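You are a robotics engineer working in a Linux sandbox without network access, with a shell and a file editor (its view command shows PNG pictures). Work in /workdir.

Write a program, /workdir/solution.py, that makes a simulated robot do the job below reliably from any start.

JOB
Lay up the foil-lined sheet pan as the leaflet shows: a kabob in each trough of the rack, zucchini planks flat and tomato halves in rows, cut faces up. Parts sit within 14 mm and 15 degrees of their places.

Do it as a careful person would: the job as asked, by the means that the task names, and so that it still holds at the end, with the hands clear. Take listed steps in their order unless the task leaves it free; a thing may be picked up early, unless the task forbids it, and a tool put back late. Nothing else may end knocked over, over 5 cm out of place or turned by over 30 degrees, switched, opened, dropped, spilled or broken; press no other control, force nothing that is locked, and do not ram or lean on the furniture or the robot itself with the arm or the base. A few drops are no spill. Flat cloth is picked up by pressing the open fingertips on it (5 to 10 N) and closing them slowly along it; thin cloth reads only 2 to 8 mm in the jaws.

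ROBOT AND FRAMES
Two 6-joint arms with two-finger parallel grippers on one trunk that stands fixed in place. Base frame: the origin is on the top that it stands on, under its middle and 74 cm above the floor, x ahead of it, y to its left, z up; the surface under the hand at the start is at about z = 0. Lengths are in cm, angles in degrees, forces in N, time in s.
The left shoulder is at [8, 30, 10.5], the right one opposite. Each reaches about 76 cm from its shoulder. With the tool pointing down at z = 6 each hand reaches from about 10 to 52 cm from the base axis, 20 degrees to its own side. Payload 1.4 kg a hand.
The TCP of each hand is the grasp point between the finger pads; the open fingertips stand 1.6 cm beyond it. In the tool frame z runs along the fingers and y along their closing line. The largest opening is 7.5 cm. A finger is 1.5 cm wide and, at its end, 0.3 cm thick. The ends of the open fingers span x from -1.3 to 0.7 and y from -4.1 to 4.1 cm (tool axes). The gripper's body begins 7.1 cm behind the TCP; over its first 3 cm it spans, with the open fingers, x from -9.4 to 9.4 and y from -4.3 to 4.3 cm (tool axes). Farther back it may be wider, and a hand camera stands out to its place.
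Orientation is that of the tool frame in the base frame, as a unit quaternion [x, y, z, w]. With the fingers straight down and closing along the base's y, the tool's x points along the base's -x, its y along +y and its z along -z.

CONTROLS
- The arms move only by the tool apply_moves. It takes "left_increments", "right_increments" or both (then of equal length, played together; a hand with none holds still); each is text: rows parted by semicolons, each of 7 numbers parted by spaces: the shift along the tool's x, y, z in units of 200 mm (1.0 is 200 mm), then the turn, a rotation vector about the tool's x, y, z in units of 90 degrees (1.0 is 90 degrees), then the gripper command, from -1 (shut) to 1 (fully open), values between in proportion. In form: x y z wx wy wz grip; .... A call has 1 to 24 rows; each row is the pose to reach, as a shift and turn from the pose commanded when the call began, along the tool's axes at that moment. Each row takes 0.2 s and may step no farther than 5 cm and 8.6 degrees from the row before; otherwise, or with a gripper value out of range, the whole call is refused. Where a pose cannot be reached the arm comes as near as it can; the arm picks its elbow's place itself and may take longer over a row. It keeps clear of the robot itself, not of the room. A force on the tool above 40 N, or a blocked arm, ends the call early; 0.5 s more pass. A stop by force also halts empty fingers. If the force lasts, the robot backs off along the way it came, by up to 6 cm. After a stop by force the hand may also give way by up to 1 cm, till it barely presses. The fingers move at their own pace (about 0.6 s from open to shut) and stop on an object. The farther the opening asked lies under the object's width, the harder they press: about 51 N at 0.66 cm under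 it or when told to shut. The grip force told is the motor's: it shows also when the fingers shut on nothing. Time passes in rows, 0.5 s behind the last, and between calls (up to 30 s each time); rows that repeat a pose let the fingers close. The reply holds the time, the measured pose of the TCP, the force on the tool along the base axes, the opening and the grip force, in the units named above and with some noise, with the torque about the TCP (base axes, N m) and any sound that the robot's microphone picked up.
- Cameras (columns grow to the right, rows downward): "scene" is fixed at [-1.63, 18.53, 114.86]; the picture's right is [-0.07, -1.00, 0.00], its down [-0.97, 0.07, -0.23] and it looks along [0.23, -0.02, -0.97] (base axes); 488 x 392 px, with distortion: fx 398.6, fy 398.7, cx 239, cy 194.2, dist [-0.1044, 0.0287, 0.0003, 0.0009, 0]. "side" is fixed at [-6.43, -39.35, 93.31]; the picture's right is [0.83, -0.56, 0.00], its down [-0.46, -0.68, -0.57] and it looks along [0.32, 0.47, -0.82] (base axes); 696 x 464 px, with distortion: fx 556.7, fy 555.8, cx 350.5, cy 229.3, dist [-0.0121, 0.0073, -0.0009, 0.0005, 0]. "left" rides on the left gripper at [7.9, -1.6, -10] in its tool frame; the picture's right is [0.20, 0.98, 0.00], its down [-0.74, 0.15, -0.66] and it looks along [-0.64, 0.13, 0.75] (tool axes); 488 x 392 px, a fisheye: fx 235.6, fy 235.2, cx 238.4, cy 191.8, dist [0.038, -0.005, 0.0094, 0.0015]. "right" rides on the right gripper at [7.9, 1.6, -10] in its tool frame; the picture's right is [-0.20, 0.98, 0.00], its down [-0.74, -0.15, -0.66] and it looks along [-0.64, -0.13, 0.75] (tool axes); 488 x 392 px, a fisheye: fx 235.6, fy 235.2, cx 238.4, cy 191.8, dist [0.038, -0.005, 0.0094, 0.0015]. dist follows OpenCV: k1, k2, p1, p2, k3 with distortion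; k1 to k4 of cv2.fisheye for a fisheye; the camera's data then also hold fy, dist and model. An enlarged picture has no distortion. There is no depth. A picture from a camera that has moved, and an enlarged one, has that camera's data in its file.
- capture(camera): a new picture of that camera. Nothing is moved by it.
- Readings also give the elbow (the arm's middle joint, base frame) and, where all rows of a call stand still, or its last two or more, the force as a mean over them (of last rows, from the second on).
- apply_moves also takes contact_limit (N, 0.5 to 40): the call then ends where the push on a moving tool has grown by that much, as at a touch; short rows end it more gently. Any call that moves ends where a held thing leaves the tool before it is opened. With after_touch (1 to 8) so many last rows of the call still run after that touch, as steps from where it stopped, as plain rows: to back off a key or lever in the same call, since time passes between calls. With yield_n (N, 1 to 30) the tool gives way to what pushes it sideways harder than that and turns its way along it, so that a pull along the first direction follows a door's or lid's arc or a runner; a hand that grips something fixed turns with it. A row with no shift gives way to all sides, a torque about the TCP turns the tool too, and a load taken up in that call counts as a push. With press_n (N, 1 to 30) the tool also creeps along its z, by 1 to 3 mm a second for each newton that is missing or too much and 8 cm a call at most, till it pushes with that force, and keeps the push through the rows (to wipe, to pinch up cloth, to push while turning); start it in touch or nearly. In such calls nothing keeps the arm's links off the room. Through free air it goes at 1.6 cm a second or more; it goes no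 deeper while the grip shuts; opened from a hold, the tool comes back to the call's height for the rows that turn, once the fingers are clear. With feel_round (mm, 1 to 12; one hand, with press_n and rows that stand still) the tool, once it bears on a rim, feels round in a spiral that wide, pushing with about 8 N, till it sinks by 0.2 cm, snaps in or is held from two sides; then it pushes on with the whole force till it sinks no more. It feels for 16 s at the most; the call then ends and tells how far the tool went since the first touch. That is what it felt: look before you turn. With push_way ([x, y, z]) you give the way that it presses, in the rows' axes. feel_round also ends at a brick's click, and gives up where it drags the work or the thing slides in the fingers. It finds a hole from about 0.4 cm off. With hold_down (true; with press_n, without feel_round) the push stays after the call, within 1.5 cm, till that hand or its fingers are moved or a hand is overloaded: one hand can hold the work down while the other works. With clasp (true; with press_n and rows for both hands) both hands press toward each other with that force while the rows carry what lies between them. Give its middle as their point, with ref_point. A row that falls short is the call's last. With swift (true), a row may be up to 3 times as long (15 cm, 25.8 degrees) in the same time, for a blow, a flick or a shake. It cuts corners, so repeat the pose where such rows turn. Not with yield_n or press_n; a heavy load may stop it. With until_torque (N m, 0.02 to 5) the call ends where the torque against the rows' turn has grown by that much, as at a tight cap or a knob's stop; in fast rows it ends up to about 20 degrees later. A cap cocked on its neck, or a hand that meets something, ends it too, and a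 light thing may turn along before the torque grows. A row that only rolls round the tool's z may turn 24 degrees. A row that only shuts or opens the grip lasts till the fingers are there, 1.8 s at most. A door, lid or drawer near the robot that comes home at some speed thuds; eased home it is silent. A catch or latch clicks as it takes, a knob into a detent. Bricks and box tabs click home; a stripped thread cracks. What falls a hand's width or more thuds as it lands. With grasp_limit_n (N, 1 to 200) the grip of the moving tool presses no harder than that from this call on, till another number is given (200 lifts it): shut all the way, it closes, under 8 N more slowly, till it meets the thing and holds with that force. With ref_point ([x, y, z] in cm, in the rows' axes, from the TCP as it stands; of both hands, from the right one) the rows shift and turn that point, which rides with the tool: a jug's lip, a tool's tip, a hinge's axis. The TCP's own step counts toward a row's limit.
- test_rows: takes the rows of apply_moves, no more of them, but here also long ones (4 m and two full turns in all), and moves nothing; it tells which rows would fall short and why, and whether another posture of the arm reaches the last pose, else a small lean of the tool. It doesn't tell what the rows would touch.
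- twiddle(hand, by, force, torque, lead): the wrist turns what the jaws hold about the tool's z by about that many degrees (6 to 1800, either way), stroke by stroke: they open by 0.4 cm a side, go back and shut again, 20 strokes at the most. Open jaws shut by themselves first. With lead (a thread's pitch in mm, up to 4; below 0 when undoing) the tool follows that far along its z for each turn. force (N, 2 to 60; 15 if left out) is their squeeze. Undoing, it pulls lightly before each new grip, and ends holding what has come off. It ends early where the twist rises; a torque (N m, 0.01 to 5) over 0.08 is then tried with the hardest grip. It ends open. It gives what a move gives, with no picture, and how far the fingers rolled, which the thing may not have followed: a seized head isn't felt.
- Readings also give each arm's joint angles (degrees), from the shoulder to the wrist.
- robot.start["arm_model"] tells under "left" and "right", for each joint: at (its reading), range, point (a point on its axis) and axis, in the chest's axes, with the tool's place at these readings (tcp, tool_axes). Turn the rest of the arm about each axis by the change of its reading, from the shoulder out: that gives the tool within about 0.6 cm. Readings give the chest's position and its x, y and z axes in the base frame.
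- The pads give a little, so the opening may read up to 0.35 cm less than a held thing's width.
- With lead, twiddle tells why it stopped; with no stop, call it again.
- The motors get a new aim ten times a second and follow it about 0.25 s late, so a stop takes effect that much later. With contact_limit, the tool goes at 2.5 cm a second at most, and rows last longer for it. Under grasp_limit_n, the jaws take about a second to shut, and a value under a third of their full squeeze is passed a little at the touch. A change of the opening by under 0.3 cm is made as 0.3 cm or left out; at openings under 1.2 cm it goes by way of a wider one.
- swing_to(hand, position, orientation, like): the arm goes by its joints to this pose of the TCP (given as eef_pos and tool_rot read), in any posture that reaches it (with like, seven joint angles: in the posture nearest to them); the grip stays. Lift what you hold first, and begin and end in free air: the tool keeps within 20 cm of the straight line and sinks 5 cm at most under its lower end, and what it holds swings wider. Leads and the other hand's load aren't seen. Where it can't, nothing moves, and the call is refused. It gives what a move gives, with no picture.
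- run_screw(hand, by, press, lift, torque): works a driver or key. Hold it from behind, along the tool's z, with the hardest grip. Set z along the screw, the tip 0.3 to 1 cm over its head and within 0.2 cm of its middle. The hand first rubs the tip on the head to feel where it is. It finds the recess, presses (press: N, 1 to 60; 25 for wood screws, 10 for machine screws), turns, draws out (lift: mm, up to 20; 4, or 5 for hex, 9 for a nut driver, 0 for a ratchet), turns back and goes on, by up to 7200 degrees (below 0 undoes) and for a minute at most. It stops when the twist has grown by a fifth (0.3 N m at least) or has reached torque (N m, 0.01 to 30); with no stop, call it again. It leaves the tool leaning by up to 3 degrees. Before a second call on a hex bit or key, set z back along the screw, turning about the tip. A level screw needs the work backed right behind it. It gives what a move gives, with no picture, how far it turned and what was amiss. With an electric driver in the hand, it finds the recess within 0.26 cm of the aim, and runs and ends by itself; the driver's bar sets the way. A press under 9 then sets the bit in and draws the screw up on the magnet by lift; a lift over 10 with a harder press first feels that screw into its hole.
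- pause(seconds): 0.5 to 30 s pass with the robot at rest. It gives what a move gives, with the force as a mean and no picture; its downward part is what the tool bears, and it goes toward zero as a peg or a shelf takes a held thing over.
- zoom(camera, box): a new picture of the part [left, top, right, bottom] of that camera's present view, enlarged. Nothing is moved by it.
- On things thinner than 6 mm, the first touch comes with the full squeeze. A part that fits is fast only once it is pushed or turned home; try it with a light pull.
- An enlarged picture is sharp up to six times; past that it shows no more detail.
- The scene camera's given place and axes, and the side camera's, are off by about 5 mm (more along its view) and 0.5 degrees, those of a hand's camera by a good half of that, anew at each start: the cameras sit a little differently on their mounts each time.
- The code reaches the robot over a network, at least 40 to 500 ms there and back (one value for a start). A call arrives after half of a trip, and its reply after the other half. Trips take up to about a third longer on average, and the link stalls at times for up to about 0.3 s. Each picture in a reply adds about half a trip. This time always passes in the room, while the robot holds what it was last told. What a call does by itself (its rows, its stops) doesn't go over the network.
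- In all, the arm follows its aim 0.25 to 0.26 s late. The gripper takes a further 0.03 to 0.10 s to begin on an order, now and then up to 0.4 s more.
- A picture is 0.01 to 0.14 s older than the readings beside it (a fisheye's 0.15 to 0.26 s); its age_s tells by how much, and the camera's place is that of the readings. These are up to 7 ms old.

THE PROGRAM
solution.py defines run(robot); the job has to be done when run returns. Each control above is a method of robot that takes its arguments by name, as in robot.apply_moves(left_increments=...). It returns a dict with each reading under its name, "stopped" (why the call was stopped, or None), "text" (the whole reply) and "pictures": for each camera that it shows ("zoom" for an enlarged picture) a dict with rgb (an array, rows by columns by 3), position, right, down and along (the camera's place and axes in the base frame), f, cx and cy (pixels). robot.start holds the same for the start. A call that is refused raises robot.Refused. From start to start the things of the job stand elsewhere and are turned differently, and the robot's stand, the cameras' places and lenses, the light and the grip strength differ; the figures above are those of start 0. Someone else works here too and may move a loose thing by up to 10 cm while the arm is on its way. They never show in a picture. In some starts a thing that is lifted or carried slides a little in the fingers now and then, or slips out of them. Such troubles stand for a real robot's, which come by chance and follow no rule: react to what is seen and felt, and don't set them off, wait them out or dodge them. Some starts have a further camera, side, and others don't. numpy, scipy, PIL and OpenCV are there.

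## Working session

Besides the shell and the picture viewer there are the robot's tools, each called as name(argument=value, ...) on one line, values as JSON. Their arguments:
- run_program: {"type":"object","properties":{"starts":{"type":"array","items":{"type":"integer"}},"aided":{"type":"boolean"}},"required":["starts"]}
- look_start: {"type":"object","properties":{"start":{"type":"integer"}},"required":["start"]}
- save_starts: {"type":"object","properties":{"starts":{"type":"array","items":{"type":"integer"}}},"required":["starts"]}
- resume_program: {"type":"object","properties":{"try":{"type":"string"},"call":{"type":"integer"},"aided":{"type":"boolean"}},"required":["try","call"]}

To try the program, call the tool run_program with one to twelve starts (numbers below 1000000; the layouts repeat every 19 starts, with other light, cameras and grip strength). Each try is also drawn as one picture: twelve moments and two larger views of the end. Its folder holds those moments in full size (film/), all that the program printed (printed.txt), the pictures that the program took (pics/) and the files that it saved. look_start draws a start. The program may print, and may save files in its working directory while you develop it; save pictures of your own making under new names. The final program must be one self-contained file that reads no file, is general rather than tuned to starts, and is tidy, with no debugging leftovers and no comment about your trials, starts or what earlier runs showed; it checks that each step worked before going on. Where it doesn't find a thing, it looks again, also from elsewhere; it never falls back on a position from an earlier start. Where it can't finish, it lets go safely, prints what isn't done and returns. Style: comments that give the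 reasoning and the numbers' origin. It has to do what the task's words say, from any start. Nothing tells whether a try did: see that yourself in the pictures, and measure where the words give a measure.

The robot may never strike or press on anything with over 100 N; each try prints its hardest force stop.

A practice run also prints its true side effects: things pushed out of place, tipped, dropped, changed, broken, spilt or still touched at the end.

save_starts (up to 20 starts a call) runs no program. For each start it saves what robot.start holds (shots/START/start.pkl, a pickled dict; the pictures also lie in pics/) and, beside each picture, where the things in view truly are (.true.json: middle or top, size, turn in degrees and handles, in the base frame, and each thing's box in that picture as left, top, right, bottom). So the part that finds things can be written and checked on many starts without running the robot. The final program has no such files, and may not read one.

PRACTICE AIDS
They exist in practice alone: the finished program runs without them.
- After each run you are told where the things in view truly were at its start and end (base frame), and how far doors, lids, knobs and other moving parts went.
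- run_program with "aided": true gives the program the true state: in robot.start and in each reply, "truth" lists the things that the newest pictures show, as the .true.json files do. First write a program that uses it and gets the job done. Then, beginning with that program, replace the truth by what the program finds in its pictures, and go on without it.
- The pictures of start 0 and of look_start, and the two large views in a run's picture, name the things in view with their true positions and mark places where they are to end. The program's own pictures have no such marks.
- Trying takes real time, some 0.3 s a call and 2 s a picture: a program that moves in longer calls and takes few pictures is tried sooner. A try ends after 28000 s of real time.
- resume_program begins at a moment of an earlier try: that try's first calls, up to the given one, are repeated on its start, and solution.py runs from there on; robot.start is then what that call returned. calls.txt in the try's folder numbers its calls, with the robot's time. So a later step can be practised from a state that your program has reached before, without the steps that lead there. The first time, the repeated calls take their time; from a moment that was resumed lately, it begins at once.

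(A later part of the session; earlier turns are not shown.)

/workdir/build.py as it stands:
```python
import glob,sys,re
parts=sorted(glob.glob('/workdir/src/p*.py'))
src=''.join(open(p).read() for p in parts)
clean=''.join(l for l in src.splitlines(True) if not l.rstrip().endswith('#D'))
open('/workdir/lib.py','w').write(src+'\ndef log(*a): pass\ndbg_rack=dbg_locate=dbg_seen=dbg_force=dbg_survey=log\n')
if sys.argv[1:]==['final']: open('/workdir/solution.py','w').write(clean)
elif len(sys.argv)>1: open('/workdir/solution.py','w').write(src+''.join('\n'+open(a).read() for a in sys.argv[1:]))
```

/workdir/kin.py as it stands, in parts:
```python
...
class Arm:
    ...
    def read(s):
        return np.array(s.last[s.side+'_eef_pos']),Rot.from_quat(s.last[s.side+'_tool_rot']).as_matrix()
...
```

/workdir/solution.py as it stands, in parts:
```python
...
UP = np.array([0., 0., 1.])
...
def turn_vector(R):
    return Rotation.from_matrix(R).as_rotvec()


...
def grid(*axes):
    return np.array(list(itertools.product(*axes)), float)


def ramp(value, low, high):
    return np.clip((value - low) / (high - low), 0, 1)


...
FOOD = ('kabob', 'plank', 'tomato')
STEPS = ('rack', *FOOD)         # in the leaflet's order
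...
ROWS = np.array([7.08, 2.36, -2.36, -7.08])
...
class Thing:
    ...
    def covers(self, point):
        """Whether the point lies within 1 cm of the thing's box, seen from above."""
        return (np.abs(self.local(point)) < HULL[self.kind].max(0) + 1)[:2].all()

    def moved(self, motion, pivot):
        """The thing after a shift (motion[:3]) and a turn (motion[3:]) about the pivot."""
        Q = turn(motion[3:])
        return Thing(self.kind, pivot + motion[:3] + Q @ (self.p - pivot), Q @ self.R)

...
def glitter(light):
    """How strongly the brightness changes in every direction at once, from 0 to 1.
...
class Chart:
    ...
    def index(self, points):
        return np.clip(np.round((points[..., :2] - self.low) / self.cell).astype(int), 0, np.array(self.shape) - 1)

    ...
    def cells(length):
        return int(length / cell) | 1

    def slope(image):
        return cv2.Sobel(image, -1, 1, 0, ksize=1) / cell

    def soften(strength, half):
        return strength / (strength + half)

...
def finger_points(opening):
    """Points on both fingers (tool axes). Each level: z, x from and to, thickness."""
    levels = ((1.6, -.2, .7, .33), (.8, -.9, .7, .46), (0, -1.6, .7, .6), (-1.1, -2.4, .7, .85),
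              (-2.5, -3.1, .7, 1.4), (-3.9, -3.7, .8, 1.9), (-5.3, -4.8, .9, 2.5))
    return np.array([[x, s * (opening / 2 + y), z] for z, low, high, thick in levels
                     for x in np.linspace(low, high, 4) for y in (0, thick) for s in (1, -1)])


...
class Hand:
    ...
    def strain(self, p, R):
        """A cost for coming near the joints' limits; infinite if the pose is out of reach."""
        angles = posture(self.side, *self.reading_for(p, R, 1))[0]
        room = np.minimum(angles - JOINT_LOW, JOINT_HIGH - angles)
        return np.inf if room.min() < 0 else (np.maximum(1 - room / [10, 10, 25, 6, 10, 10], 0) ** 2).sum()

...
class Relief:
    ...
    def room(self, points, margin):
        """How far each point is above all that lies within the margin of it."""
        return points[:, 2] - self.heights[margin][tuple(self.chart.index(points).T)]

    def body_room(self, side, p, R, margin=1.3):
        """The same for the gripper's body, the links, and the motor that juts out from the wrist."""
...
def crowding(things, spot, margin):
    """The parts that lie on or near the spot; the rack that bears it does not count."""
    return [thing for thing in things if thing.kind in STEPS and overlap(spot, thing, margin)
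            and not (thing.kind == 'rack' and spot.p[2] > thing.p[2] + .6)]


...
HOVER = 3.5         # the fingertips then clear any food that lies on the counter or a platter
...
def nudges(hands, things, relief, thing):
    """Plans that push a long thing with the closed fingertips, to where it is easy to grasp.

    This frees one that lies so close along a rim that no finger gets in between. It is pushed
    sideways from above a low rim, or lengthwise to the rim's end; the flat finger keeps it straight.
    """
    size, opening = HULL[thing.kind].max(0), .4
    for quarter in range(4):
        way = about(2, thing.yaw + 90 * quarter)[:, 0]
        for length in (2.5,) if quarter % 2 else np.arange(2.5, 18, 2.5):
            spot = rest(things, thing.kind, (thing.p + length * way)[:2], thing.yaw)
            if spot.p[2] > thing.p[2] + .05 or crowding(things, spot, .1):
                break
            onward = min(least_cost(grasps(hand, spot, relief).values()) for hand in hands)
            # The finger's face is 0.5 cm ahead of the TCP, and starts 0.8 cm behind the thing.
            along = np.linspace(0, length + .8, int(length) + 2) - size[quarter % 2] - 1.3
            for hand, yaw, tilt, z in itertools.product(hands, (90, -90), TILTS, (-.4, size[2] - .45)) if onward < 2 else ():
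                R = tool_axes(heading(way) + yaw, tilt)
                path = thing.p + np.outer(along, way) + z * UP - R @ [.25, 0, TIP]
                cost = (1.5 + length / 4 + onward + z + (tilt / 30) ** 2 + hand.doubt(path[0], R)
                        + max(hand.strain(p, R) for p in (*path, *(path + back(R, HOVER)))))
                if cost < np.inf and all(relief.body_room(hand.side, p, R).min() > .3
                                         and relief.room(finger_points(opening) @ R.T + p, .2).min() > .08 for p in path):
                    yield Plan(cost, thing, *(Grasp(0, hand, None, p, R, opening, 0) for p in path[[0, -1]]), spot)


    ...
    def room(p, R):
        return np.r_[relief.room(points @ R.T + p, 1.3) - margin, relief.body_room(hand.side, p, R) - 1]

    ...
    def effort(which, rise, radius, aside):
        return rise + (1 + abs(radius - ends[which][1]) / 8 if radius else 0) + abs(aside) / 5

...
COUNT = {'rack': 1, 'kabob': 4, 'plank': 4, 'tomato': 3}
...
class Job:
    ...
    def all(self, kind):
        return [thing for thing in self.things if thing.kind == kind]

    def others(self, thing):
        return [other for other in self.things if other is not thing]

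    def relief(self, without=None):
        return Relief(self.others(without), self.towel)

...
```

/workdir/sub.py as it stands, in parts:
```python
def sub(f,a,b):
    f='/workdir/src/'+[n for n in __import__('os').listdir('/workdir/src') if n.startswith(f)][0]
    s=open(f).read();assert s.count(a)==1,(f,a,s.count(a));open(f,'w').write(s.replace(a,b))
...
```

```bash
cd /workdir && cat shim.py | head -120; cat st.sh; python3 build.py shim.py && python3 -c "import ast;ast.parse(open('solution.py').read())"
```

```text
import pickle,time,traceback
np.set_printoptions(suppress=True,linewidth=170,precision=2)
LOG=open('log.txt','w');STATE={'n':0,'truth':None,'t':0};REC=[]
def log(*a):
    print('%4d %3d'%(STATE['t'],STATE['n']),*[round(float(x),2) if isinstance(x,(float,np.floating)) else x for x in a],file=LOG,flush=True)
def _draw(view,things,im=None,col=(255,0,255)):
    im=view.rgb[...,::-1].copy() if im is None else im
    for t in things:
        for u in view.project(t.outline(view.P)[0]):
            if abs(u).max()<3000: cv2.circle(im,(int(u[0]*8),int(u[1]*8)),5,col,-1,cv2.LINE_AA,3)
    return im
def dbg_locate(hand,view,near,motion,p,score,cov):
    log('  locate',hand.side,'m',motion*[1,1,1,57,57,57],'score',score,'sd',np.sqrt(cov[:3,:3].trace()/3))
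    cv2.imwrite('%03d_loc.jpg'%STATE['n'],_draw(view,[t.moved(motion,p) for t in near]))
def dbg_seen(hand,view,seen,motion,support):
    log('  seen',seen.kind,seen.p,'m',motion*[1,1,1,57,57,57],'support',support)
    cv2.imwrite('%03d_seen.jpg'%STATE['n'],_draw(view,[seen],col=(0,255,255)))
RACKS=[]
def dbg_rack(job,view,rack,match,fixtures):
    T=job.robot.truth.get(STATE['n'],[]);tr=[t for t in T if 'rack' in t['name']]
    log('rack',rack.p,rack.yaw,'match',match,'truth',[(t['centre'],t['yaw']) for t in tr])
    v=copy.copy(view);v.maps=None;v.free=None
    RACKS.append((v,T,[(t.kind,t.p,t.R) for t in fixtures],(rack.p,rack.R),match))
    pickle.dump([(r[0].__dict__,*r[1:]) for r in RACKS],open('racks.pkl','wb'))
def dbg_force(hand,p):
    log('  at',hand.pose()[0]-p,'F',hand.reply[hand.side+'_wrist_force'])
def dbg_survey(job,views):
    ch=Chart(.2)
    for v in views:
        for i,c in enumerate('bgr'): v.maps[c]=v.rgb[...,2-i].astype(np.float32)
    m=ch.mosaic(views,'bgr',2)[0];im=np.dstack([m[c] for c in 'bgr']).astype(np.uint8)
    im[tuple(ch.index(job.towel[::7]).T)]=(255,255,0)
    for t in job.things:
        P=t.outline(job.scene.P)[0];r=P-job.scene.P;P=job.scene.P+r*((2-job.scene.P[2])/r[:,2:])
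        im[tuple(ch.index(P).T)]=(255,0,255) if t.kind not in FOOD else (0,0,0) if t.kind=='plank' else (255,255,255)
    cv2.imwrite('%03d_survey.jpg'%STATE['n'],im[::-1,::-1])
    log('survey',' '.join('%s(%.1f %.1f %d%s)'%(t.kind[:3],*t.p[:2],t.yaw,' q%.2f'%t.quality if t.quality<.6 else '') for t in sorted(job.things,key=lambda t:t.kind)))
    REC.append((STATE['n'],[(t.kind,t.p,t.R) for t in job.things],job.towel[::3],[(h.causes,h.finger_shift()) for h in job.hands]))
    pickle.dump(REC,open('rec.pkl','wb'))
class _Robot:
    def __init__(s,r): s.r=r;s.start=r.start if 'scene' in r.start.get('pictures',{}) else {**r.start,**r.capture(camera='scene')};s.Refused=r.Refused;s.truth={}
    def __getattr__(s,name):
        f=getattr(s.r,name)
        def call(**k):
            STATE['n']+=1
            r=f(**k)
            STATE['t']=r.get('time_s',STATE['t'])
            if r.get('truth'): s.truth[STATE['n']]=r['truth']
            if r.get('stopped'): log('  STOPPED',r['stopped'],r['text'][-400:].replace('\n',' | '))
            for line in r.get('text','').split('\n'):
                if 'sound' in line or 'short' in line or 'leant' in line or 'touch' in line: log('  TEXT',line[:200])
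            return r
        return call
_run=run
def run(robot):
    r=_Robot(robot)
    try: _run(r)
    except Exception: log(traceback.format_exc());print(traceback.format_exc()[-600:])
    finally: pickle.dump(r.truth,open('truth.pkl','wb'))
#!/bin/bash
# short status of runs
python3 ev.py "$@"
for r in "$@"; do echo "== $r calls $(tail -1 $r/log.txt | awk '{print $2" t "$1}') doubtful $(grep -c doubtful $r/log.txt) stopped $(grep -c STOPPED $r/log.txt) reach $(grep -c 'out of reach' $r/log.txt) sound $(grep -c 'TEXT.*sound' $r/log.txt)"; grep -v '^The pan is laid' $r/printed.txt | cut -c1-200 | head -8; done
```

run_program(starts=[55,36,5,74], aided=true)

```text
start 55: the program ran to its end; ended at 1019 s after 504 calls; force stops 0; side effects: none; picture: runs/064_start55/film.png
truly, at the start (base frame, cm): foil-lined sheet pan middle [27.8, -2.9, 1.2], turned -4.0 degrees; kabob rack middle [20.1, 28.8, 1.7], turned 0.0 degrees; shaped beef kabob middle [34.4, 36.9, 1.9], turned 2.0 degrees; zucchini plank middle [22.8, -47.6, 0.9], turned -169.0 degrees; shaped beef kabob middle [33.8, 31.5, 1.9], turned -2.0 degrees; zucchini plank middle [26.1, -28.4, 1.3], turned -93.0 degrees; shaped beef kabob middle [25.8, 46.0, 1.5], turned -155.0 degrees; zucchini plank middle [32.7, -29.2, 1.3], turned -88.0 degrees; shaped beef kabob middle [33.9, 20.7, 1.9], turned -2.0 degrees; zucchini plank middle [39.3, -28.4, 1.3], turned -95.0 degrees; tomato half middle [-2.1, -16.3, 1.2], turned -170.0 degrees; tomato half middle [52.8, -31.3, 1.2], turned -137.0 degrees; tomato half middle [40.4, -47.2, 1.2], turned -157.0 degrees; vegetable platter middle [29.4, -33.5, 0.6], turned -90.0 degrees; meat platter middle [26.9, 28.8, 0.6], turned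 -90.0 degrees; leaflet middle [54.7, 1.7, 13.3], turned -86.0 degrees
truly, at the end (base frame, cm): foil-lined sheet pan middle [27.8, -2.9, 1.2], turned -4.0 degrees; kabob rack middle [28.6, 6.0, 1.7], turned -95.0 degrees; shaped beef kabob middle [26.2, 6.1, 2.9], turned -94.0 degrees; zucchini plank middle [20.3, -6.0, 1.3], turned -94.0 degrees; shaped beef kabob middle [31.0, 5.8, 2.8], turned -95.0 degrees; zucchini plank middle [30.0, -7.0, 1.3], turned -94.0 degrees; shaped beef kabob middle [21.4, 6.5, 2.9], turned 85.0 degrees; zucchini plank middle [35.1, -7.5, 1.3], turned -95.0 degrees; shaped beef kabob middle [35.8, 5.3, 2.9], turned -95.0 degrees; zucchini plank middle [25.2, -6.6, 1.3], turned -94.0 degrees; tomato half middle [20.5, -14.1, 1.6], turned -98.0 degrees; tomato half middle [33.4, -15.6, 1.6], turned 67.0 degrees; tomato half middle [26.8, -14.8, 1.6], turned -146.0 degrees
The kabob needs another try: the held thing left the tool.
The pan is laid up as the leaflet shows.

start 36: the program ran to its end; ended at 918 s after 516 calls; force stops 0; side effects: none; picture: runs/064_start36/film.png
truly, at the start (base frame, cm): foil-lined sheet pan middle [27.8, -2.9, 1.2], turned -4.0 degrees; kabob rack middle [20.1, 28.8, 1.7], turned 0.0 degrees; shaped beef kabob middle [34.4, 36.9, 1.9], turned 2.0 degrees; zucchini plank middle [22.8, -47.6, 0.9], turned -169.0 degrees; shaped beef kabob middle [33.8, 31.5, 1.9], turned -2.0 degrees; zucchini plank middle [26.1, -28.4, 1.3], turned -93.0 degrees; shaped beef kabob middle [25.8, 46.0, 1.5], turned -155.0 degrees; zucchini plank middle [32.7, -29.2, 1.3], turned -88.0 degrees; shaped beef kabob middle [33.9, 20.7, 1.9], turned -2.0 degrees; zucchini plank middle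 [39.3, -28.4, 1.3], turned -95.0 degrees; tomato half middle [-2.1, -16.3, 1.2], turned -170.0 degrees; tomato half middle [52.8, -31.3, 1.2], turned -137.0 degrees; tomato half middle [40.4, -47.2, 1.2], turned -157.0 degrees; vegetable platter middle [29.4, -33.5, 0.6], turned -90.0 degrees; meat platter middle [26.9, 28.8, 0.6], turned -90.0 degrees; leaflet middle [54.7, 1.7, 13.3], turned -86.0 degrees
truly, at the end (base frame, cm): foil-lined sheet pan middle [27.8, -2.9, 1.2], turned -4.0 degrees; kabob rack middle [28.7, 5.7, 1.7], turned -95.0 degrees; shaped beef kabob middle [26.3, 5.8, 2.9], turned -95.0 degrees; zucchini plank middle [20.3, -5.9, 1.3], turned -94.0 degrees; shaped beef kabob middle [35.9, 5.1, 2.8], turned 85.0 degrees; zucchini plank middle [30.2, -6.8, 1.3], turned -94.0 degrees; shaped beef kabob middle [21.6, 6.2, 2.9], turned 85.0 degrees; zucchini plank middle [35.1, -7.2, 1.3], turned -94.0 degrees; shaped beef kabob middle [31.2, 5.6, 2.9], turned -94.0 degrees; zucchini plank middle [25.2, -6.4, 1.3], turned -95.0 degrees; tomato half middle [26.8, -14.9, 1.6], turned 130.0 degrees; tomato half middle [33.4, -15.4, 1.6], turned -16.0 degrees; tomato half middle [20.3, -14.3, 1.6], turned -143.0 degrees
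The kabob needs another try: the held thing left the tool.
The kabob needs another try: the held thing left the tool.
The pan is laid up as the leaflet shows.

start 5: the program ran to its end; ended at 886 s after 472 calls; force stops 0; side effects: none; picture: runs/064_start5/film.png
truly, at the start (base frame, cm): foil-lined sheet pan middle [38.6, -2.9, 1.2], turned 1.0 degrees; kabob rack middle [26.0, 34.9, 1.8], turned 144.0 degrees; shaped beef kabob middle [43.5, 47.0, 1.5], turned 124.0 degrees; zucchini plank middle [13.3, -4.8, 0.9], turned -83.0 degrees; shaped beef kabob middle [61.8, 32.9, 1.5], turned 70.0 degrees; zucchini plank middle [16.2, -28.3, 0.9], turned -115.0 degrees; shaped beef kabob middle [46.9, 26.8, 1.9], turned 2.0 degrees; zucchini plank middle [42.7, -29.2, 1.3], turned -88.0 degrees; shaped beef kabob middle [46.3, 21.4, 1.9], turned -2.0 degrees; zucchini plank middle [49.3, -28.4, 1.3], turned -95.0 degrees; tomato half middle [32.8, -39.5, 1.6], turned -94.0 degrees; tomato half middle [42.0, -52.8, 1.2], turned -136.0 degrees; tomato half middle [65.5, -31.0, 1.2], turned -125.0 degrees; meat platter middle [39.4, 29.5, 0.6], turned -90.0 degrees; vegetable platter middle [39.4, -33.5, 0.6], turned -90.0 degrees; checked tea towel middle [35.6, -64.0, 1.8], its own corners [[32.6, -56.0, 0.1], [26.8, -61.8, 1.8], [42.5, -74.5, 0.1], [49.5, -59.7, 0.1]], 33% lying open
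truly, at the end (base frame, cm): foil-lined sheet pan middle [38.6, -2.9, 1.2], turned 1.0 degrees; kabob rack middle [38.4, 5.2, 1.7], turned 91.0 degrees; shaped beef kabob middle [35.9, 5.1, 2.9], turned -89.0 degrees; zucchini plank middle [36.3, -6.8, 1.3], turned -88.0 degrees; shaped beef kabob middle [31.1, 5.2, 2.9], turned 91.0 degrees; zucchini plank middle [31.2, -7.0, 1.3], turned -88.0 degrees; shaped beef kabob middle [45.5, 5.6, 2.9], turned -89.0 degrees; zucchini plank middle [41.2, -6.6, 1.3], turned -88.0 degrees; shaped beef kabob middle [40.8, 5.3, 2.9], turned -89.0 degrees; zucchini plank middle [46.2, -6.6, 1.3], turned -88.0 degrees; tomato half middle [45.2, -14.7, 1.6], turned -11.0 degrees; tomato half middle [38.8, -14.9, 1.6], turned -113.0 degrees; tomato half middle [32.4, -15.0, 1.6], turned -78.0 degrees
The pan is laid up as the leaflet shows.

start 74: the program ran to its end; ended at 992 s after 484 calls; force stops 0; side effects: none; picture: runs/064_start74/film.png
truly, at the start (base frame, cm): foil-lined sheet pan middle [27.8, -2.9, 1.2], turned -4.0 degrees; kabob rack middle [20.1, 28.8, 1.7], turned 0.0 degrees; shaped beef kabob middle [34.4, 36.9, 1.9], turned 2.0 degrees; zucchini plank middle [22.8, -47.6, 0.9], turned -169.0 degrees; shaped beef kabob middle [33.8, 31.5, 1.9], turned -2.0 degrees; zucchini plank middle [26.1, -28.4, 1.3], turned -93.0 degrees; shaped beef kabob middle [25.8, 46.0, 1.5], turned -155.0 degrees; zucchini plank middle [32.7, -29.2, 1.3], turned -88.0 degrees; shaped beef kabob middle [33.9, 20.7, 1.9], turned -2.0 degrees; zucchini plank middle [39.3, -28.4, 1.3], turned -95.0 degrees; tomato half middle [-2.1, -16.3, 1.2], turned -170.0 degrees; tomato half middle [52.8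, -31.3, 1.2], turned -137.0 degrees; tomato half middle [40.4, -47.2, 1.2], turned -157.0 degrees; vegetable platter middle [29.4, -33.5, 0.6], turned -90.0 degrees; meat platter middle [26.9, 28.8, 0.6], turned -90.0 degrees; leaflet middle [54.7, 1.7, 13.3], turned -86.0 degrees
truly, at the end (base frame, cm): foil-lined sheet pan middle [27.8, -2.9, 1.2], turned -4.0 degrees; kabob rack middle [28.8, 5.6, 1.7], turned -95.0 degrees; shaped beef kabob middle [26.3, 5.7, 2.9], turned -95.0 degrees; zucchini plank middle [20.5, -6.0, 1.3], turned -95.0 degrees; shaped beef kabob middle [31.1, 5.5, 2.9], turned -95.0 degrees; zucchini plank middle [30.1, -6.9, 1.3], turned -94.0 degrees; shaped beef kabob middle [21.6, 6.2, 2.9], turned 85.0 degrees; zucchini plank middle [35.2, -7.3, 1.3], turned -95.0 degrees; shaped beef kabob middle [36.0, 5.0, 2.9], turned -95.0 degrees; zucchini plank middle [25.3, -6.5, 1.3], turned -94.0 degrees; tomato half middle [27.0, -14.9, 1.6], turned 82.0 degrees; tomato half middle [33.7, -15.3, 1.6], turned -29.0 degrees; tomato half middle [20.4, -14.2, 1.6], turned 155.0 degrees
The pan is laid up as the leaflet shows.
```

```bash
cd /workdir && ./st.sh runs/064_* && for r in runs/064_*; do echo $r; grep MOVE $r/log.txt | cut -c1-190; done
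```

```text
064_start36 r1 0.33 (+0.3 +0.1) 1° k4 0.47 (+0.3 +0.1) 1° p4 0.45 (+0.2 -0.0) 1° t3 0.25 (-0.1 -0.2) 0° | moves 15 search 0 tilted [3, 30, 4, 7]
064_start5 r1 0.40 (-0.1 -0.4) 0° k4 0.49 (-0.1 -0.3) 0° p4 0.45 (+0.1 -0.2) 1° t3 0.18 (-0.0 -0.1) 0° | moves 13 search 0 tilted [3, 5, 3, 1]
064_start55 r1 0.47 (+0.2 +0.4) 1° k4 0.45 (+0.2 +0.4) 1° p4 0.62 (+0.1 -0.2) 1° t3 0.43 (-0.1 -0.1) 0° | moves 14 search 1 tilted [5, 1, 1, 5]
064_start74 r1 0.41 (+0.4 +0.0) 1° k4 0.48 (+0.4 +0.0) 1° p4 0.58 (+0.2 -0.1) 1° t3 0.25 (+0.1 -0.1) 0° | moves 13 search 0 tilted [5, 2, 1, 3]
== runs/064_start36 calls 516 t 916 doubtful 0 stopped 2 reach 0 sound 0
The kabob needs another try: the held thing left the tool.
The kabob needs another try: the held thing left the tool.
== runs/064_start5 calls 472 t 882 doubtful 0 stopped 0 reach 0 sound 0
== runs/064_start55 calls 504 t 1015 doubtful 4 stopped 2 reach 0 sound 0
The kabob needs another try: the held thing left the tool.
== runs/064_start74 calls 484 t 988 doubtful 9 stopped 1 reach 0 sound 0
runs/064_start36
  85  41 MOVE rack [19.11 29.11  1.7 ] 0.46 -> [27.53  6.15  1.7 ] left [-20.     0.     0.    -2.36   1.  ] lean 0.0 skew 0 4.26 0.44 0.44
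 143  76 MOVE kabob [34.11 26.81  1.95] 164.36 -> [34.73  5.67  2.9 ] left [0.  0.  0.  0.  0.9] lean 0.0 skew 0 5.1 0.2 0.0
 198 108 MOVE kabob [32.75 21.14  1.95] -1.57 -> [30.04  5.99  2.9 ] left [0.  0.  0.  0.  0.9] lean -8.0 skew 0 5.1 0.6 0.0
 242 134 MOVE kabob [32.91 20.82  1.95] -1.62 -> [30.04  6.    2.9 ] left [0.  0.  0.  0.  0.9] lean -8.0 skew 0 5.1 2.08 0.0
 301 166 MOVE kabob [33.22 37.28  1.95] 1.89 -> [25.35  6.35  2.9 ] left [0.  0.  0.  0.  0.9] lean 8.0 skew 0 5.1 0.6 0.0
 357 199 MOVE kabob [24.61 46.17  1.55] 23.21 -> [20.65  6.72  2.9 ] left [0.  0.  0.  0.  0.9] lean 0.0 skew 0 5.1 0.0 0.0
 393 225 MOVE kabob [24.73 46.17  1.55] 25.64 -> [20.67  6.67  2.9 ] left [-10.    0.    0.    0.    0.9] lean 0.0 skew 0 5.1 1.26 0.19
 447 257 MOVE plank [ 31.76 -28.38   1.3 ] 91.71 -> [33.98 -6.5   1.3 ] right [0. 0. 0. 0. 1.] lean 0.0 skew 0 5.7 0.0 0.0
 512 290 MOVE plank [ 25.26 -27.64   1.3 ] 87.44 -> [29.06 -6.14  1.3 ] right [0. 0. 0. 0. 1.] lean 0.0 skew 0 5.7 0.0 0.0
 576 323 MOVE plank [ 38.32 -27.51   1.3 ] 85.64 -> [24.14 -5.77  1.3 ] right [-10.   0.   0.   0.   1.] lean 0.0 skew 0 4.9 0.35 0.11
 644 359 MOVE plank [ 22.08 -46.69   0.9 ] 10.92 -> [ 17.17 -47.64   0.9 ] right None lean 0.0 skew 0 0.4 0 0
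 683 378 MOVE plank [ 17.27 -47.8    0.9 ] 18.07 -> [19.23 -5.4   1.3 ] right [0. 0. 0. 0. 1.] lean 0.0 skew 0 4.3 0.74 0.0
 738 412 MOVE tomato [ 51.68 -30.38   1.15] 0.1 -> [ 32.47 -14.59   1.55] right [-10.    0.    0.    0.    1.2] lean 0.0 skew 0 6.6 0.11 0.11
 796 447 MOVE tomato [ -2.9  -15.72   1.15] -0.02 -> [ 25.98 -14.09   1.55] right [0.  0.  0.  0.  1.2] lean 0.0 skew 0 6.6 0.0 0.0
 859 483 MOVE tomato [ 39.48 -46.25   1.15] 0.13 -> [ 19.5  -13.6    1.55] right [0.  0.  0.  0.  1.2] lean 0.0 skew 0 6.6 0.0 0.0
runs/064_start5
  88  41 MOVE rack [24.85 34.45  1.94] 143.01 -> [37.31  5.48  1.7 ] left [0.   0.   0.   2.36 0.7 ] lean 0.0 skew 0 4.26 0.57 0.45
 143  73 MOVE kabob [45.59 26.62  1.95] 2.27 -> [44.37  5.43  2.9 ] left [10.   0.   0.   0.   0.9] lean 0.0 skew 0 4.3 0.35 0.29
 203 105 MOVE kabob [45.05 21.26  1.95] -1.62 -> [39.64  5.21  2.9 ] left [10.   0.   0.   0.   0.9] lean -8.0 skew 0 5.1 0.89 0.29
 266 139 MOVE kabob [41.96 46.66  1.55] 123.69 -> [34.91  5.02  2.9 ] left [0.  0.  0.  0.  0.9] lean 0.0 skew 0 5.1 0.0 0.0
 333 174 MOVE kabob [60.36 32.82  1.55] 70.5 -> [30.19  4.89  2.9 ] left [-10.    0.    0.    0.    0.9] lean 8.0 skew 0 5.1 0.79 0.19
 404 213 MOVE plank [ 48.52 -28.21   1.3 ] 85.52 -> [45.13 -6.43  1.3 ] right [10.  0.  0.  0.  1.] lean 0.0 skew 0 5.7 0.11 0.11
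 469 245 MOVE plank [ 41.97 -29.02   1.3 ] 92.31 -> [40.2 -6.6  1.3] right [0. 0. 0. 0. 1.] lean 0.0 skew 0 5.7 0.0 0.0
 535 279 MOVE plank [12.52 -5.02  0.9 ] 97.21 -> [35.26 -6.77  1.3 ] right [0. 0. 0. 0. 1.] lean 0.0 skew 0 5.7 0.0 0.0
 597 310 MOVE plank [ 15.61 -28.44   0.9 ] 65.74 -> [ 19.  -25.    0.9] right [-10.     7.     0.     0.     0.75] lean 7.0 skew 0 5.7 2.14 1.09
 654 340 MOVE plank [ 19.16 -24.93   0.9 ] 89.29 -> [30.33 -6.94  1.3 ] right [0. 0. 0. 0. 1.] lean 0.0 skew 0 5.7 0.0 0.0
 706 370 MOVE tomato [ 32.23 -39.46   1.55] -0.02 -> [ 44.51 -14.62   1.55] right [0.  0.  0.  0.  1.2] lean 0.0 skew 0 6.6 0.0 0.0
 766 405 MOVE tomato [ 41.45 -52.61   1.15] -0.12 -> [ 38.02 -14.84   1.55] right [10.   0.   0.   0.   1.2] lean 0.0 skew 0 6.0 0.25 0.11
 821 437 MOVE tomato [ 64.64 -30.68   1.15] 0.18 -> [ 31.52 -15.07   1.55] right [36.   0.   0.   0.   1.2] lean 0.0 skew 0 6.6 1.45 1.44
runs/064_start55
  91  41 MOVE rack [19.71 27.66  1.7 ] 0.84 -> [28.14  5.23  1.7 ] left [-20.     0.     0.    -2.36   1.  ] lean -0.0 skew 0 4.26 0.44 0.44
 152  74 MOVE kabob [33.19 20.01  1.95] -1.04 -> [35.27  4.93  2.9 ] left [0.  0.  0.  0.  0.9] lean -8.0 skew 0 5.1 0.51 0.0
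 217 107 MOVE kabob [33.03 30.55  1.95] -1.44 -> [30.56  5.35  2.9 ] left [0.  0.  0.  0.  0.9] lean 0.0 skew 0 4.3 0.24 0.0
 271 136 MOVE kabob [32.2  19.08  2.3 ] 133.59 -> [30.56  5.35  2.9 ] left [0.  0.  0.  0.  0.9] lean 0.0 skew 0 5.1 0.3 0.0
 330 167 MOVE kabob [33.58 35.76  1.95] 4.0 -> [25.85  5.63  2.9 ] left [0.  0.  0.  0.  0.9] lean 8.0 skew 0 5.1 0.57 0.0
 390 199 MOVE kabob [25.09 44.5   1.55] 25.57 -> [21.15  6.    2.9 ] left [0.  0.  0.  0.  0.9] lean 0.0 skew 0 5.1 0.0 0.0
 449 231 MOVE plank [ 32.47 -28.84   1.3 ] 91.66 -> [34.66 -7.37  1.3 ] right [0. 0. 0. 0. 1.] lean 0.0 skew 0 5.7 0.0 0.0
 519 263 MOVE plank [ 25.98 -28.13   1.3 ] 87.34 -> [29.72 -7.03  1.3 ] right [0. 0. 0. 0. 1.] lean 0.0 skew 0 5.7 0.0 0.42
 588 294 MOVE plank [ 38.97 -28.02   1.3 ] 85.63 -> [24.8  -6.65  1.3 ] right [0. 0. 0. 0. 1.] lean 0.0 skew 0 4.9 0.24 0.42
 659 326 MOVE plank [ 22.93 -46.97   0.9 ] 11.93 -> [ 18.03 -48.     0.9 ] right None lean 0.0 skew 0 0.4 0 0
 702 345 MOVE plank [ 18.12 -48.13   0.9 ] 17.16 -> [19.89 -6.29  1.3 ] right [0. 0. 0. 0. 1.] lean 0.0 skew 0 4.9 0.24 0.0
 761 377 MOVE tomato [ 52.28 -30.75   1.15] 0.12 -> [ 33.17 -15.39   1.55] right [0.  0.  0.  0.  1.2] lean 0.0 skew 0 6.6 0.0 0.0
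 832 413 MOVE tomato [ 40.24 -46.5    1.15] 0.0 -> [ 26.69 -14.93   1.55] right [0.  0.  0.  0.  1.2] lean 0.0 skew 0 6.6 0.0 0.0
 935 468 MOVE tomato [ -1.8  -16.46   1.15] 0.02 -> [ 20.19 -14.48   1.55] left [10.   0.   0.   0.   1.2] lean 0.0 skew 0 6.6 0.11 0.11
runs/064_start74
  93  43 MOVE rack [20.39 29.51  1.7 ] 0.49 -> [28.94  6.29  1.7 ] left [-20.     0.     0.    -2.36   1.  ] lean 0.0 skew 0 4.26 0.54 0.44
 157  75 MOVE kabob [34.15 21.53  1.95] -1.43 -> [36.03  5.77  2.9 ] left [0.  0.  0.  0.  0.9] lean -8.0 skew 0 5.1 0.51 0.0
 225 109 MOVE kabob [33.98 32.36  1.95] -1.01 -> [31.32  6.16  2.9 ] left [0.  0.  0.  0.  0.9] lean 0.0 skew 0 4.3 0.24 0.0
 291 143 MOVE kabob [34.55 37.75  1.95] 2.62 -> [26.61  6.56  2.9 ] left [0.  0.  0.  0.  0.9] lean 8.0 skew 0 5.1 0.6 0.0
 357 178 MOVE kabob [25.99 46.68  1.55] 22.6 -> [21.93  6.99  2.9 ] left [0.  0.  0.  0.  0.9] lean 0.0 skew 0 5.1 0.0 0.0
 423 213 MOVE plank [ 33.01 -28.2    1.3 ] 91.52 -> [35.38 -6.38  1.3 ] right [0. 0. 0. 0. 1.] lean 0.0 skew 0 5.7 0.0 0.0
 499 248 MOVE plank [ 26.42 -27.43   1.3 ] 86.93 -> [30.46 -6.    1.3 ] right [0. 0. 0. 0. 1.] lean 0.0 skew 0 5.7 0.0 0.0
 576 284 MOVE plank [ 39.56 -27.36   1.3 ] 85.16 -> [25.54 -5.62  1.3 ] right [0. 0. 0. 0. 1.] lean 0.0 skew 0 4.9 0.67 0.42
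 650 317 MOVE plank [ 23.18 -46.51   0.9 ] 10.63 -> [ 18.27 -47.43   0.9 ] right None lean 0.0 skew 0 0.4 0 0
 694 336 MOVE plank [ 18.49 -47.41   0.9 ] 16.77 -> [20.63 -5.24  1.3 ] right [0. 0. 0. 0. 1.] lean 0.0 skew 0 4.3 0.74 0.0
 758 370 MOVE tomato [ 52.99 -30.26   1.15] -0.26 -> [ 33.85 -14.44   1.55] right [-10.    0.    0.    0.    1.2] lean 0.0 skew 0 6.6 0.11 0.11
 819 417 MOVE tomato [ -1.59 -15.46   1.15] 0.07 -> [ 27.37 -13.93   1.55] right [0.  0.  0.  0.  1.2] lean 0.0 skew 0 6.6 0.07 0.01
 923 450 MOVE tomato [ 40.66 -46.12   1.15] -0.17 -> [ 20.89 -13.42   1.55] right [0.  0.  0.  0.  1.2] lean 0.0 skew 0 6.6 0.0 0.0
```

```bash
cd /workdir && python3 build.py final && wc -l solution.py && grep -n "dbg\|log(\|#D\|pickle\|open(" solution.py; awk 'length>120{print FILENAME": "FNR": "length}' solution.py | wc -l; awk 'length>125{print FNR": "length}' solution.py; python3 -m pyflakes solution.py 2>&1 | head; python3 - <<'E'
import ast,re,collections
s=open('/workdir/solution.py').read();t=ast.parse(s)
names=set()
for n in ast.walk(t):
    if isinstance(n,(ast.FunctionDef,ast.ClassDef)): names.add(n.name)
    elif isinstance(n,ast.Name) and isinstance(n.ctx,ast.Store): names.add(n.id)
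    elif isinstance(n,ast.Attribute) and isinstance(n.ctx,ast.Store): names.add(n.attr)
    elif isinstance(n,ast.arg): names.add(n.arg)
for x in sorted(names):
    if len(re.findall(r'\b'+re.escape(x)+r'\b',s))<2: print('once:',x)
# unused locals / args per function
for f in ast.walk(t):
    if isinstance(f,ast.FunctionDef):
        st=set();ld=set()
        for n in ast.walk(f):
            if isinstance(n,ast.Name): (st if isinstance(n.ctx,ast.Store) else ld).add(n.id)
            elif isinstance(n,ast.arg): st.add(n.arg)
        u=st-ld-{'_','self'}
        if u: print(f.name,u)
E
```

```text
1710 solution.py
202:    log = np.log(smooth + 8)
211:    light = np.log(rgb.astype(np.float32).mean(2) + 30)
218:    red = strongest(ramp(across, .07, .22), np.log(np.maximum(smooth[..., 0] - smooth[..., 1], 0) + 8), -1.2, -.6)
13
108: 126
220: 129
1110: 128
python3.13: No module named pyflakes
```

```bash
cd /workdir && grep -n -i "start\b\|starts\|trial\|runs\?\b\|tried\|most looks\|seldom\|at times\|averaged\|measured" solution.py
```

```text
77:# Convex hulls about each thing's middle, as measured in close pictures. x runs along a kabob or a
114:# (tool axes; averaged over many pictures).
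346:def fit(view, things, pivot, cov, reaches, start=None):
352:    motion = np.zeros(6) if start is None else start
397:    """A raster over the counter as far as the arms reach; rows run along x, columns along y."""
645:# Measures of an arm, from robot.start["arm_model"]: the foot's axis, the links from the shoulder
750:        self.take(robot.start)
751:        sizes = cause_sizes(np.array(robot.start['pictures']['scene']['position']))
859:        """Sets the opening and the most force, and waits for the fingers, which at times start late."""
919:        if score < 25:                                  # most looks score over 50; is the hand farther off?
1189:            # The finger's face is 0.5 cm ahead of the TCP, and starts 0.8 cm behind the thing.
1206:def route(hand, start, goal, relief, opening, load=None):
1207:    """Poses from start to goal, as low as will keep the fingers and their load (tool axes) clear.
1239:    ends = [polar(*start), polar(*goal)]
1273:# Places in the pan's frame (x away from the robot, y to the left), measured off the leaflet's
1294:        self.scene = View(robot.start['pictures']['scene'])
1483:        hand.distrust(plan.take.p, plan.take.R)         # if it did not help, another push is tried next
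1635:                # A plank slips from an awkward grip. A kabob seldom does, and it may roll when pushed.
1707:def run(robot):
```

```bash
cd /workdir && awk 'length>120{print FNR": "$0}' solution.py; cat sub.py
```

```text
107:     'kabob': np.array([[x, 0, np.interp(abs(x), (2.5, 4.1, 4.8), (-1.55, -1.25, -.8))] for x in np.linspace(-4.8, 4.8, 25)]),
108:     'rack': np.vstack([grid((-6.1, 6.1), np.linspace(-9.4, 9.4, 41), [-1.3]), grid(np.linspace(-5.5, 5.5, 21), ROWS, [-.6])]),
220:     return {'red': red, 'green': green, 'flesh': flesh, 'pale': ramp(along, .08, .26), 'light': light, 'glitter': glitter(light)}
569:     rough = cv2.blur(soften(np.abs(cv2.GaussianBlur(slope(light.T).T, (0, 0), .1 / cell)), .2) * (1 - red), (1, cells(9)))
960:         z = np.maximum(z, cloth * np.minimum(1.5 + 1.5 * chart.cell * cv2.distanceTransform(cloth, cv2.DIST_L2, 3), 4.5))
1110:         if (max(hand.strain(p, R), hand.strain(p + HOVER * UP, R)) < np.inf and relief.body_room(hand.side, p, R, .5).min() > .3
1191:             for hand, yaw, tilt, z in itertools.product(hands, (90, -90), TILTS, (-.4, size[2] - .45)) if onward < 2 else ():
1197:                                          and relief.room(finger_points(opening) @ R.T + p, .2).min() > .08 for p in path):
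1263:     for first, last in sorted(itertools.product(options, options), key=lambda two: effort(0, *two[0]) + effort(1, *two[1])):
1351:             for old, new in itertools.product([thing for thing in self.expected if thing.kind == 'pan'], self.all('pan')):
1353:                 self.expected = [thing.moved(motion, old.p) if old.covers(thing.p) else thing for thing in self.expected]
1580:         fussy = self.moves[kind] < COUNT[kind] + 5 and not any(self.moves[later] for later in STEPS[STEPS.index(kind) + 1:])
1655:             near = {other for spot in spots for other in crowding(self.others(thing), spot, margin) if other.kind in FOOD}
def sub(f,a,b):
    f='/workdir/src/'+[n for n in __import__('os').listdir('/workdir/src') if n.startswith(f)][0]
    s=open(f).read();assert s.count(a)==1,(f,a,s.count(a));open(f,'w').write(s.replace(a,b))
def between(f,a,b,new):
    f='/workdir/src/'+[n for n in __import__('os').listdir('/workdir/src') if n.startswith(f)][0]
    s=open(f).read();assert s.count(a)==1,(f,a,s.count(a));i=s.index(a);j=s.index(b,i) if b else len(s);open(f,'w').write(s[:i]+new+s[j:])
```

```bash
cd /workdir && cp -r src src_064 && cat > e9.py <<'E'
from sub import *
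sub('p1',"""    'kabob': np.array([[x, 0, np.interp(abs(x), (2.5, 4.1, 4.8), (-1.55, -1.25, -.8))] for x in np.linspace(-4.8, 4.8, 25)]),
    'rack': np.vstack([grid((-6.1, 6.1), np.linspace(-9.4, 9.4, 41), [-1.3]), grid(np.linspace(-5.5, 5.5, 21), ROWS, [-.6])]),
""","""    'kabob': np.array([[x, 0, np.interp(abs(x), (2.5, 4.1, 4.8), (-1.55, -1.25, -.8))]
                       for x in np.linspace(-4.8, 4.8, 25)]),
    'rack': np.vstack([grid((-6.1, 6.1), np.linspace(-9.4, 9.4, 41), [-1.3]),
                       grid(np.linspace(-5.5, 5.5, 21), ROWS, [-.6])]),
""")
sub('p1',"(tool axes; averaged over many pictures).","(tool axes; traced in that camera's picture).")
sub('p2',"""    return {'red': red, 'green': green, 'flesh': flesh, 'pale': ramp(along, .08, .26), 'light': light, 'glitter': glitter(light)}
""","""    return {'red': red, 'green': green, 'flesh': flesh, 'pale': ramp(along, .08, .26),
            'light': light, 'glitter': glitter(light)}
""")
sub('p3',"""    rough = cv2.blur(soften(np.abs(cv2.GaussianBlur(slope(light.T).T, (0, 0), .1 / cell)), .2) * (1 - red), (1, cells(9)))
""","""    crinkles = soften(np.abs(cv2.GaussianBlur(slope(light.T).T, (0, 0), .1 / cell)), .2)
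    rough = cv2.blur(crinkles * (1 - red), (1, cells(9)))
""")
sub('p4',"# most looks score over 50; is the hand farther off?","# a true fit scores 50 or so; is the hand farther off?")
sub('p5',"""        z = np.maximum(z, cloth * np.minimum(1.5 + 1.5 * chart.cell * cv2.distanceTransform(cloth, cv2.DIST_L2, 3), 4.5))
""","""        from_hem = chart.cell * cv2.distanceTransform(cloth, cv2.DIST_L2, 3)
        z = np.maximum(z, cloth * np.minimum(1.5 + 1.5 * from_hem, 4.5))
""")
sub('p5',"""        if (max(hand.strain(p, R), hand.strain(p + HOVER * UP, R)) < np.inf and relief.body_room(hand.side, p, R, .5).min() > .3
""","""        if (max(hand.strain(p, R), hand.strain(p + HOVER * UP, R)) < np.inf
                and relief.body_room(hand.side, p, R, .5).min() > .3
""")
sub('p5',"""            # The finger's face is 0.5 cm ahead of the TCP, and starts 0.8 cm behind the thing.
""","""            if onward >= 2:
                continue
            # The finger's face is 0.5 cm ahead of the TCP, and begins 0.8 cm behind the thing.
""")
sub('p5',"""(-.4, size[2] - .45)) if onward < 2 else ():
""","""(-.4, size[2] - .45)):
""")
sub('p5',"""                if cost < np.inf and all(relief.body_room(hand.side, p, R).min() > .3
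                                         and relief.room(finger_points(opening) @ R.T + p, .2).min() > .08 for p in path):
""","""                if cost < np.inf and all(relief.body_room(hand.side, p, R).min() > .3
                                         and relief.room(finger_points(opening) @ R.T + p, .2).min() > .08
                                         for p in path):
""")
sub('p5',"""    for first, last in sorted(itertools.product(options, options), key=lambda two: effort(0, *two[0]) + effort(1, *two[1])):
""","""    for first, last in sorted(itertools.product(options, options),
                              key=lambda two: effort(0, *two[0]) + effort(1, *two[1])):
""")
sub('p6',"""            for old, new in itertools.product([thing for thing in self.expected if thing.kind == 'pan'], self.all('pan')):
                motion = np.r_[new.p - old.p, turn_vector(new.R @ old.R.T)]        # a moved pan takes its load along
                self.expected = [thing.moved(motion, old.p) if old.covers(thing.p) else thing for thing in self.expected]
""","""            before = [thing for thing in self.expected if thing.kind == 'pan']
            for old, new in zip(before, self.all('pan')):
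                motion = np.r_[new.p - old.p, turn_vector(new.R @ old.R.T)]        # a moved pan takes its load along
                self.expected = [thing.moved(motion, old.p) if old.covers(thing.p) else thing
                                 for thing in self.expected]
""")
sub('p6',"""        fussy = self.moves[kind] < COUNT[kind] + 5 and not any(self.moves[later] for later in STEPS[STEPS.index(kind) + 1:])
""","""        gone_on = any(self.moves[later] for later in STEPS[STEPS.index(kind) + 1:])
        fussy = self.moves[kind] < COUNT[kind] + 5 and not gone_on
""")
sub('p6',"""            near = {other for spot in spots for other in crowding(self.others(thing), spot, margin) if other.kind in FOOD}
""","""            near = {other for spot in spots for other in crowding(self.others(thing), spot, margin)
                    if other.kind in FOOD}
""")
sub('p6',"# A plank slips from an awkward grip. A kabob seldom does, and it may roll when pushed.",
 "# A thin plank slips from an awkward grip. A kabob is easier to hold, and rolls when pushed.")
E
python3 e9.py && python3 build.py final && awk 'length>120{print FNR": "$0}' solution.py; python3 -c "
import solution" && echo ok && cp solution.py final_v1.py
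```

```text
ok
```

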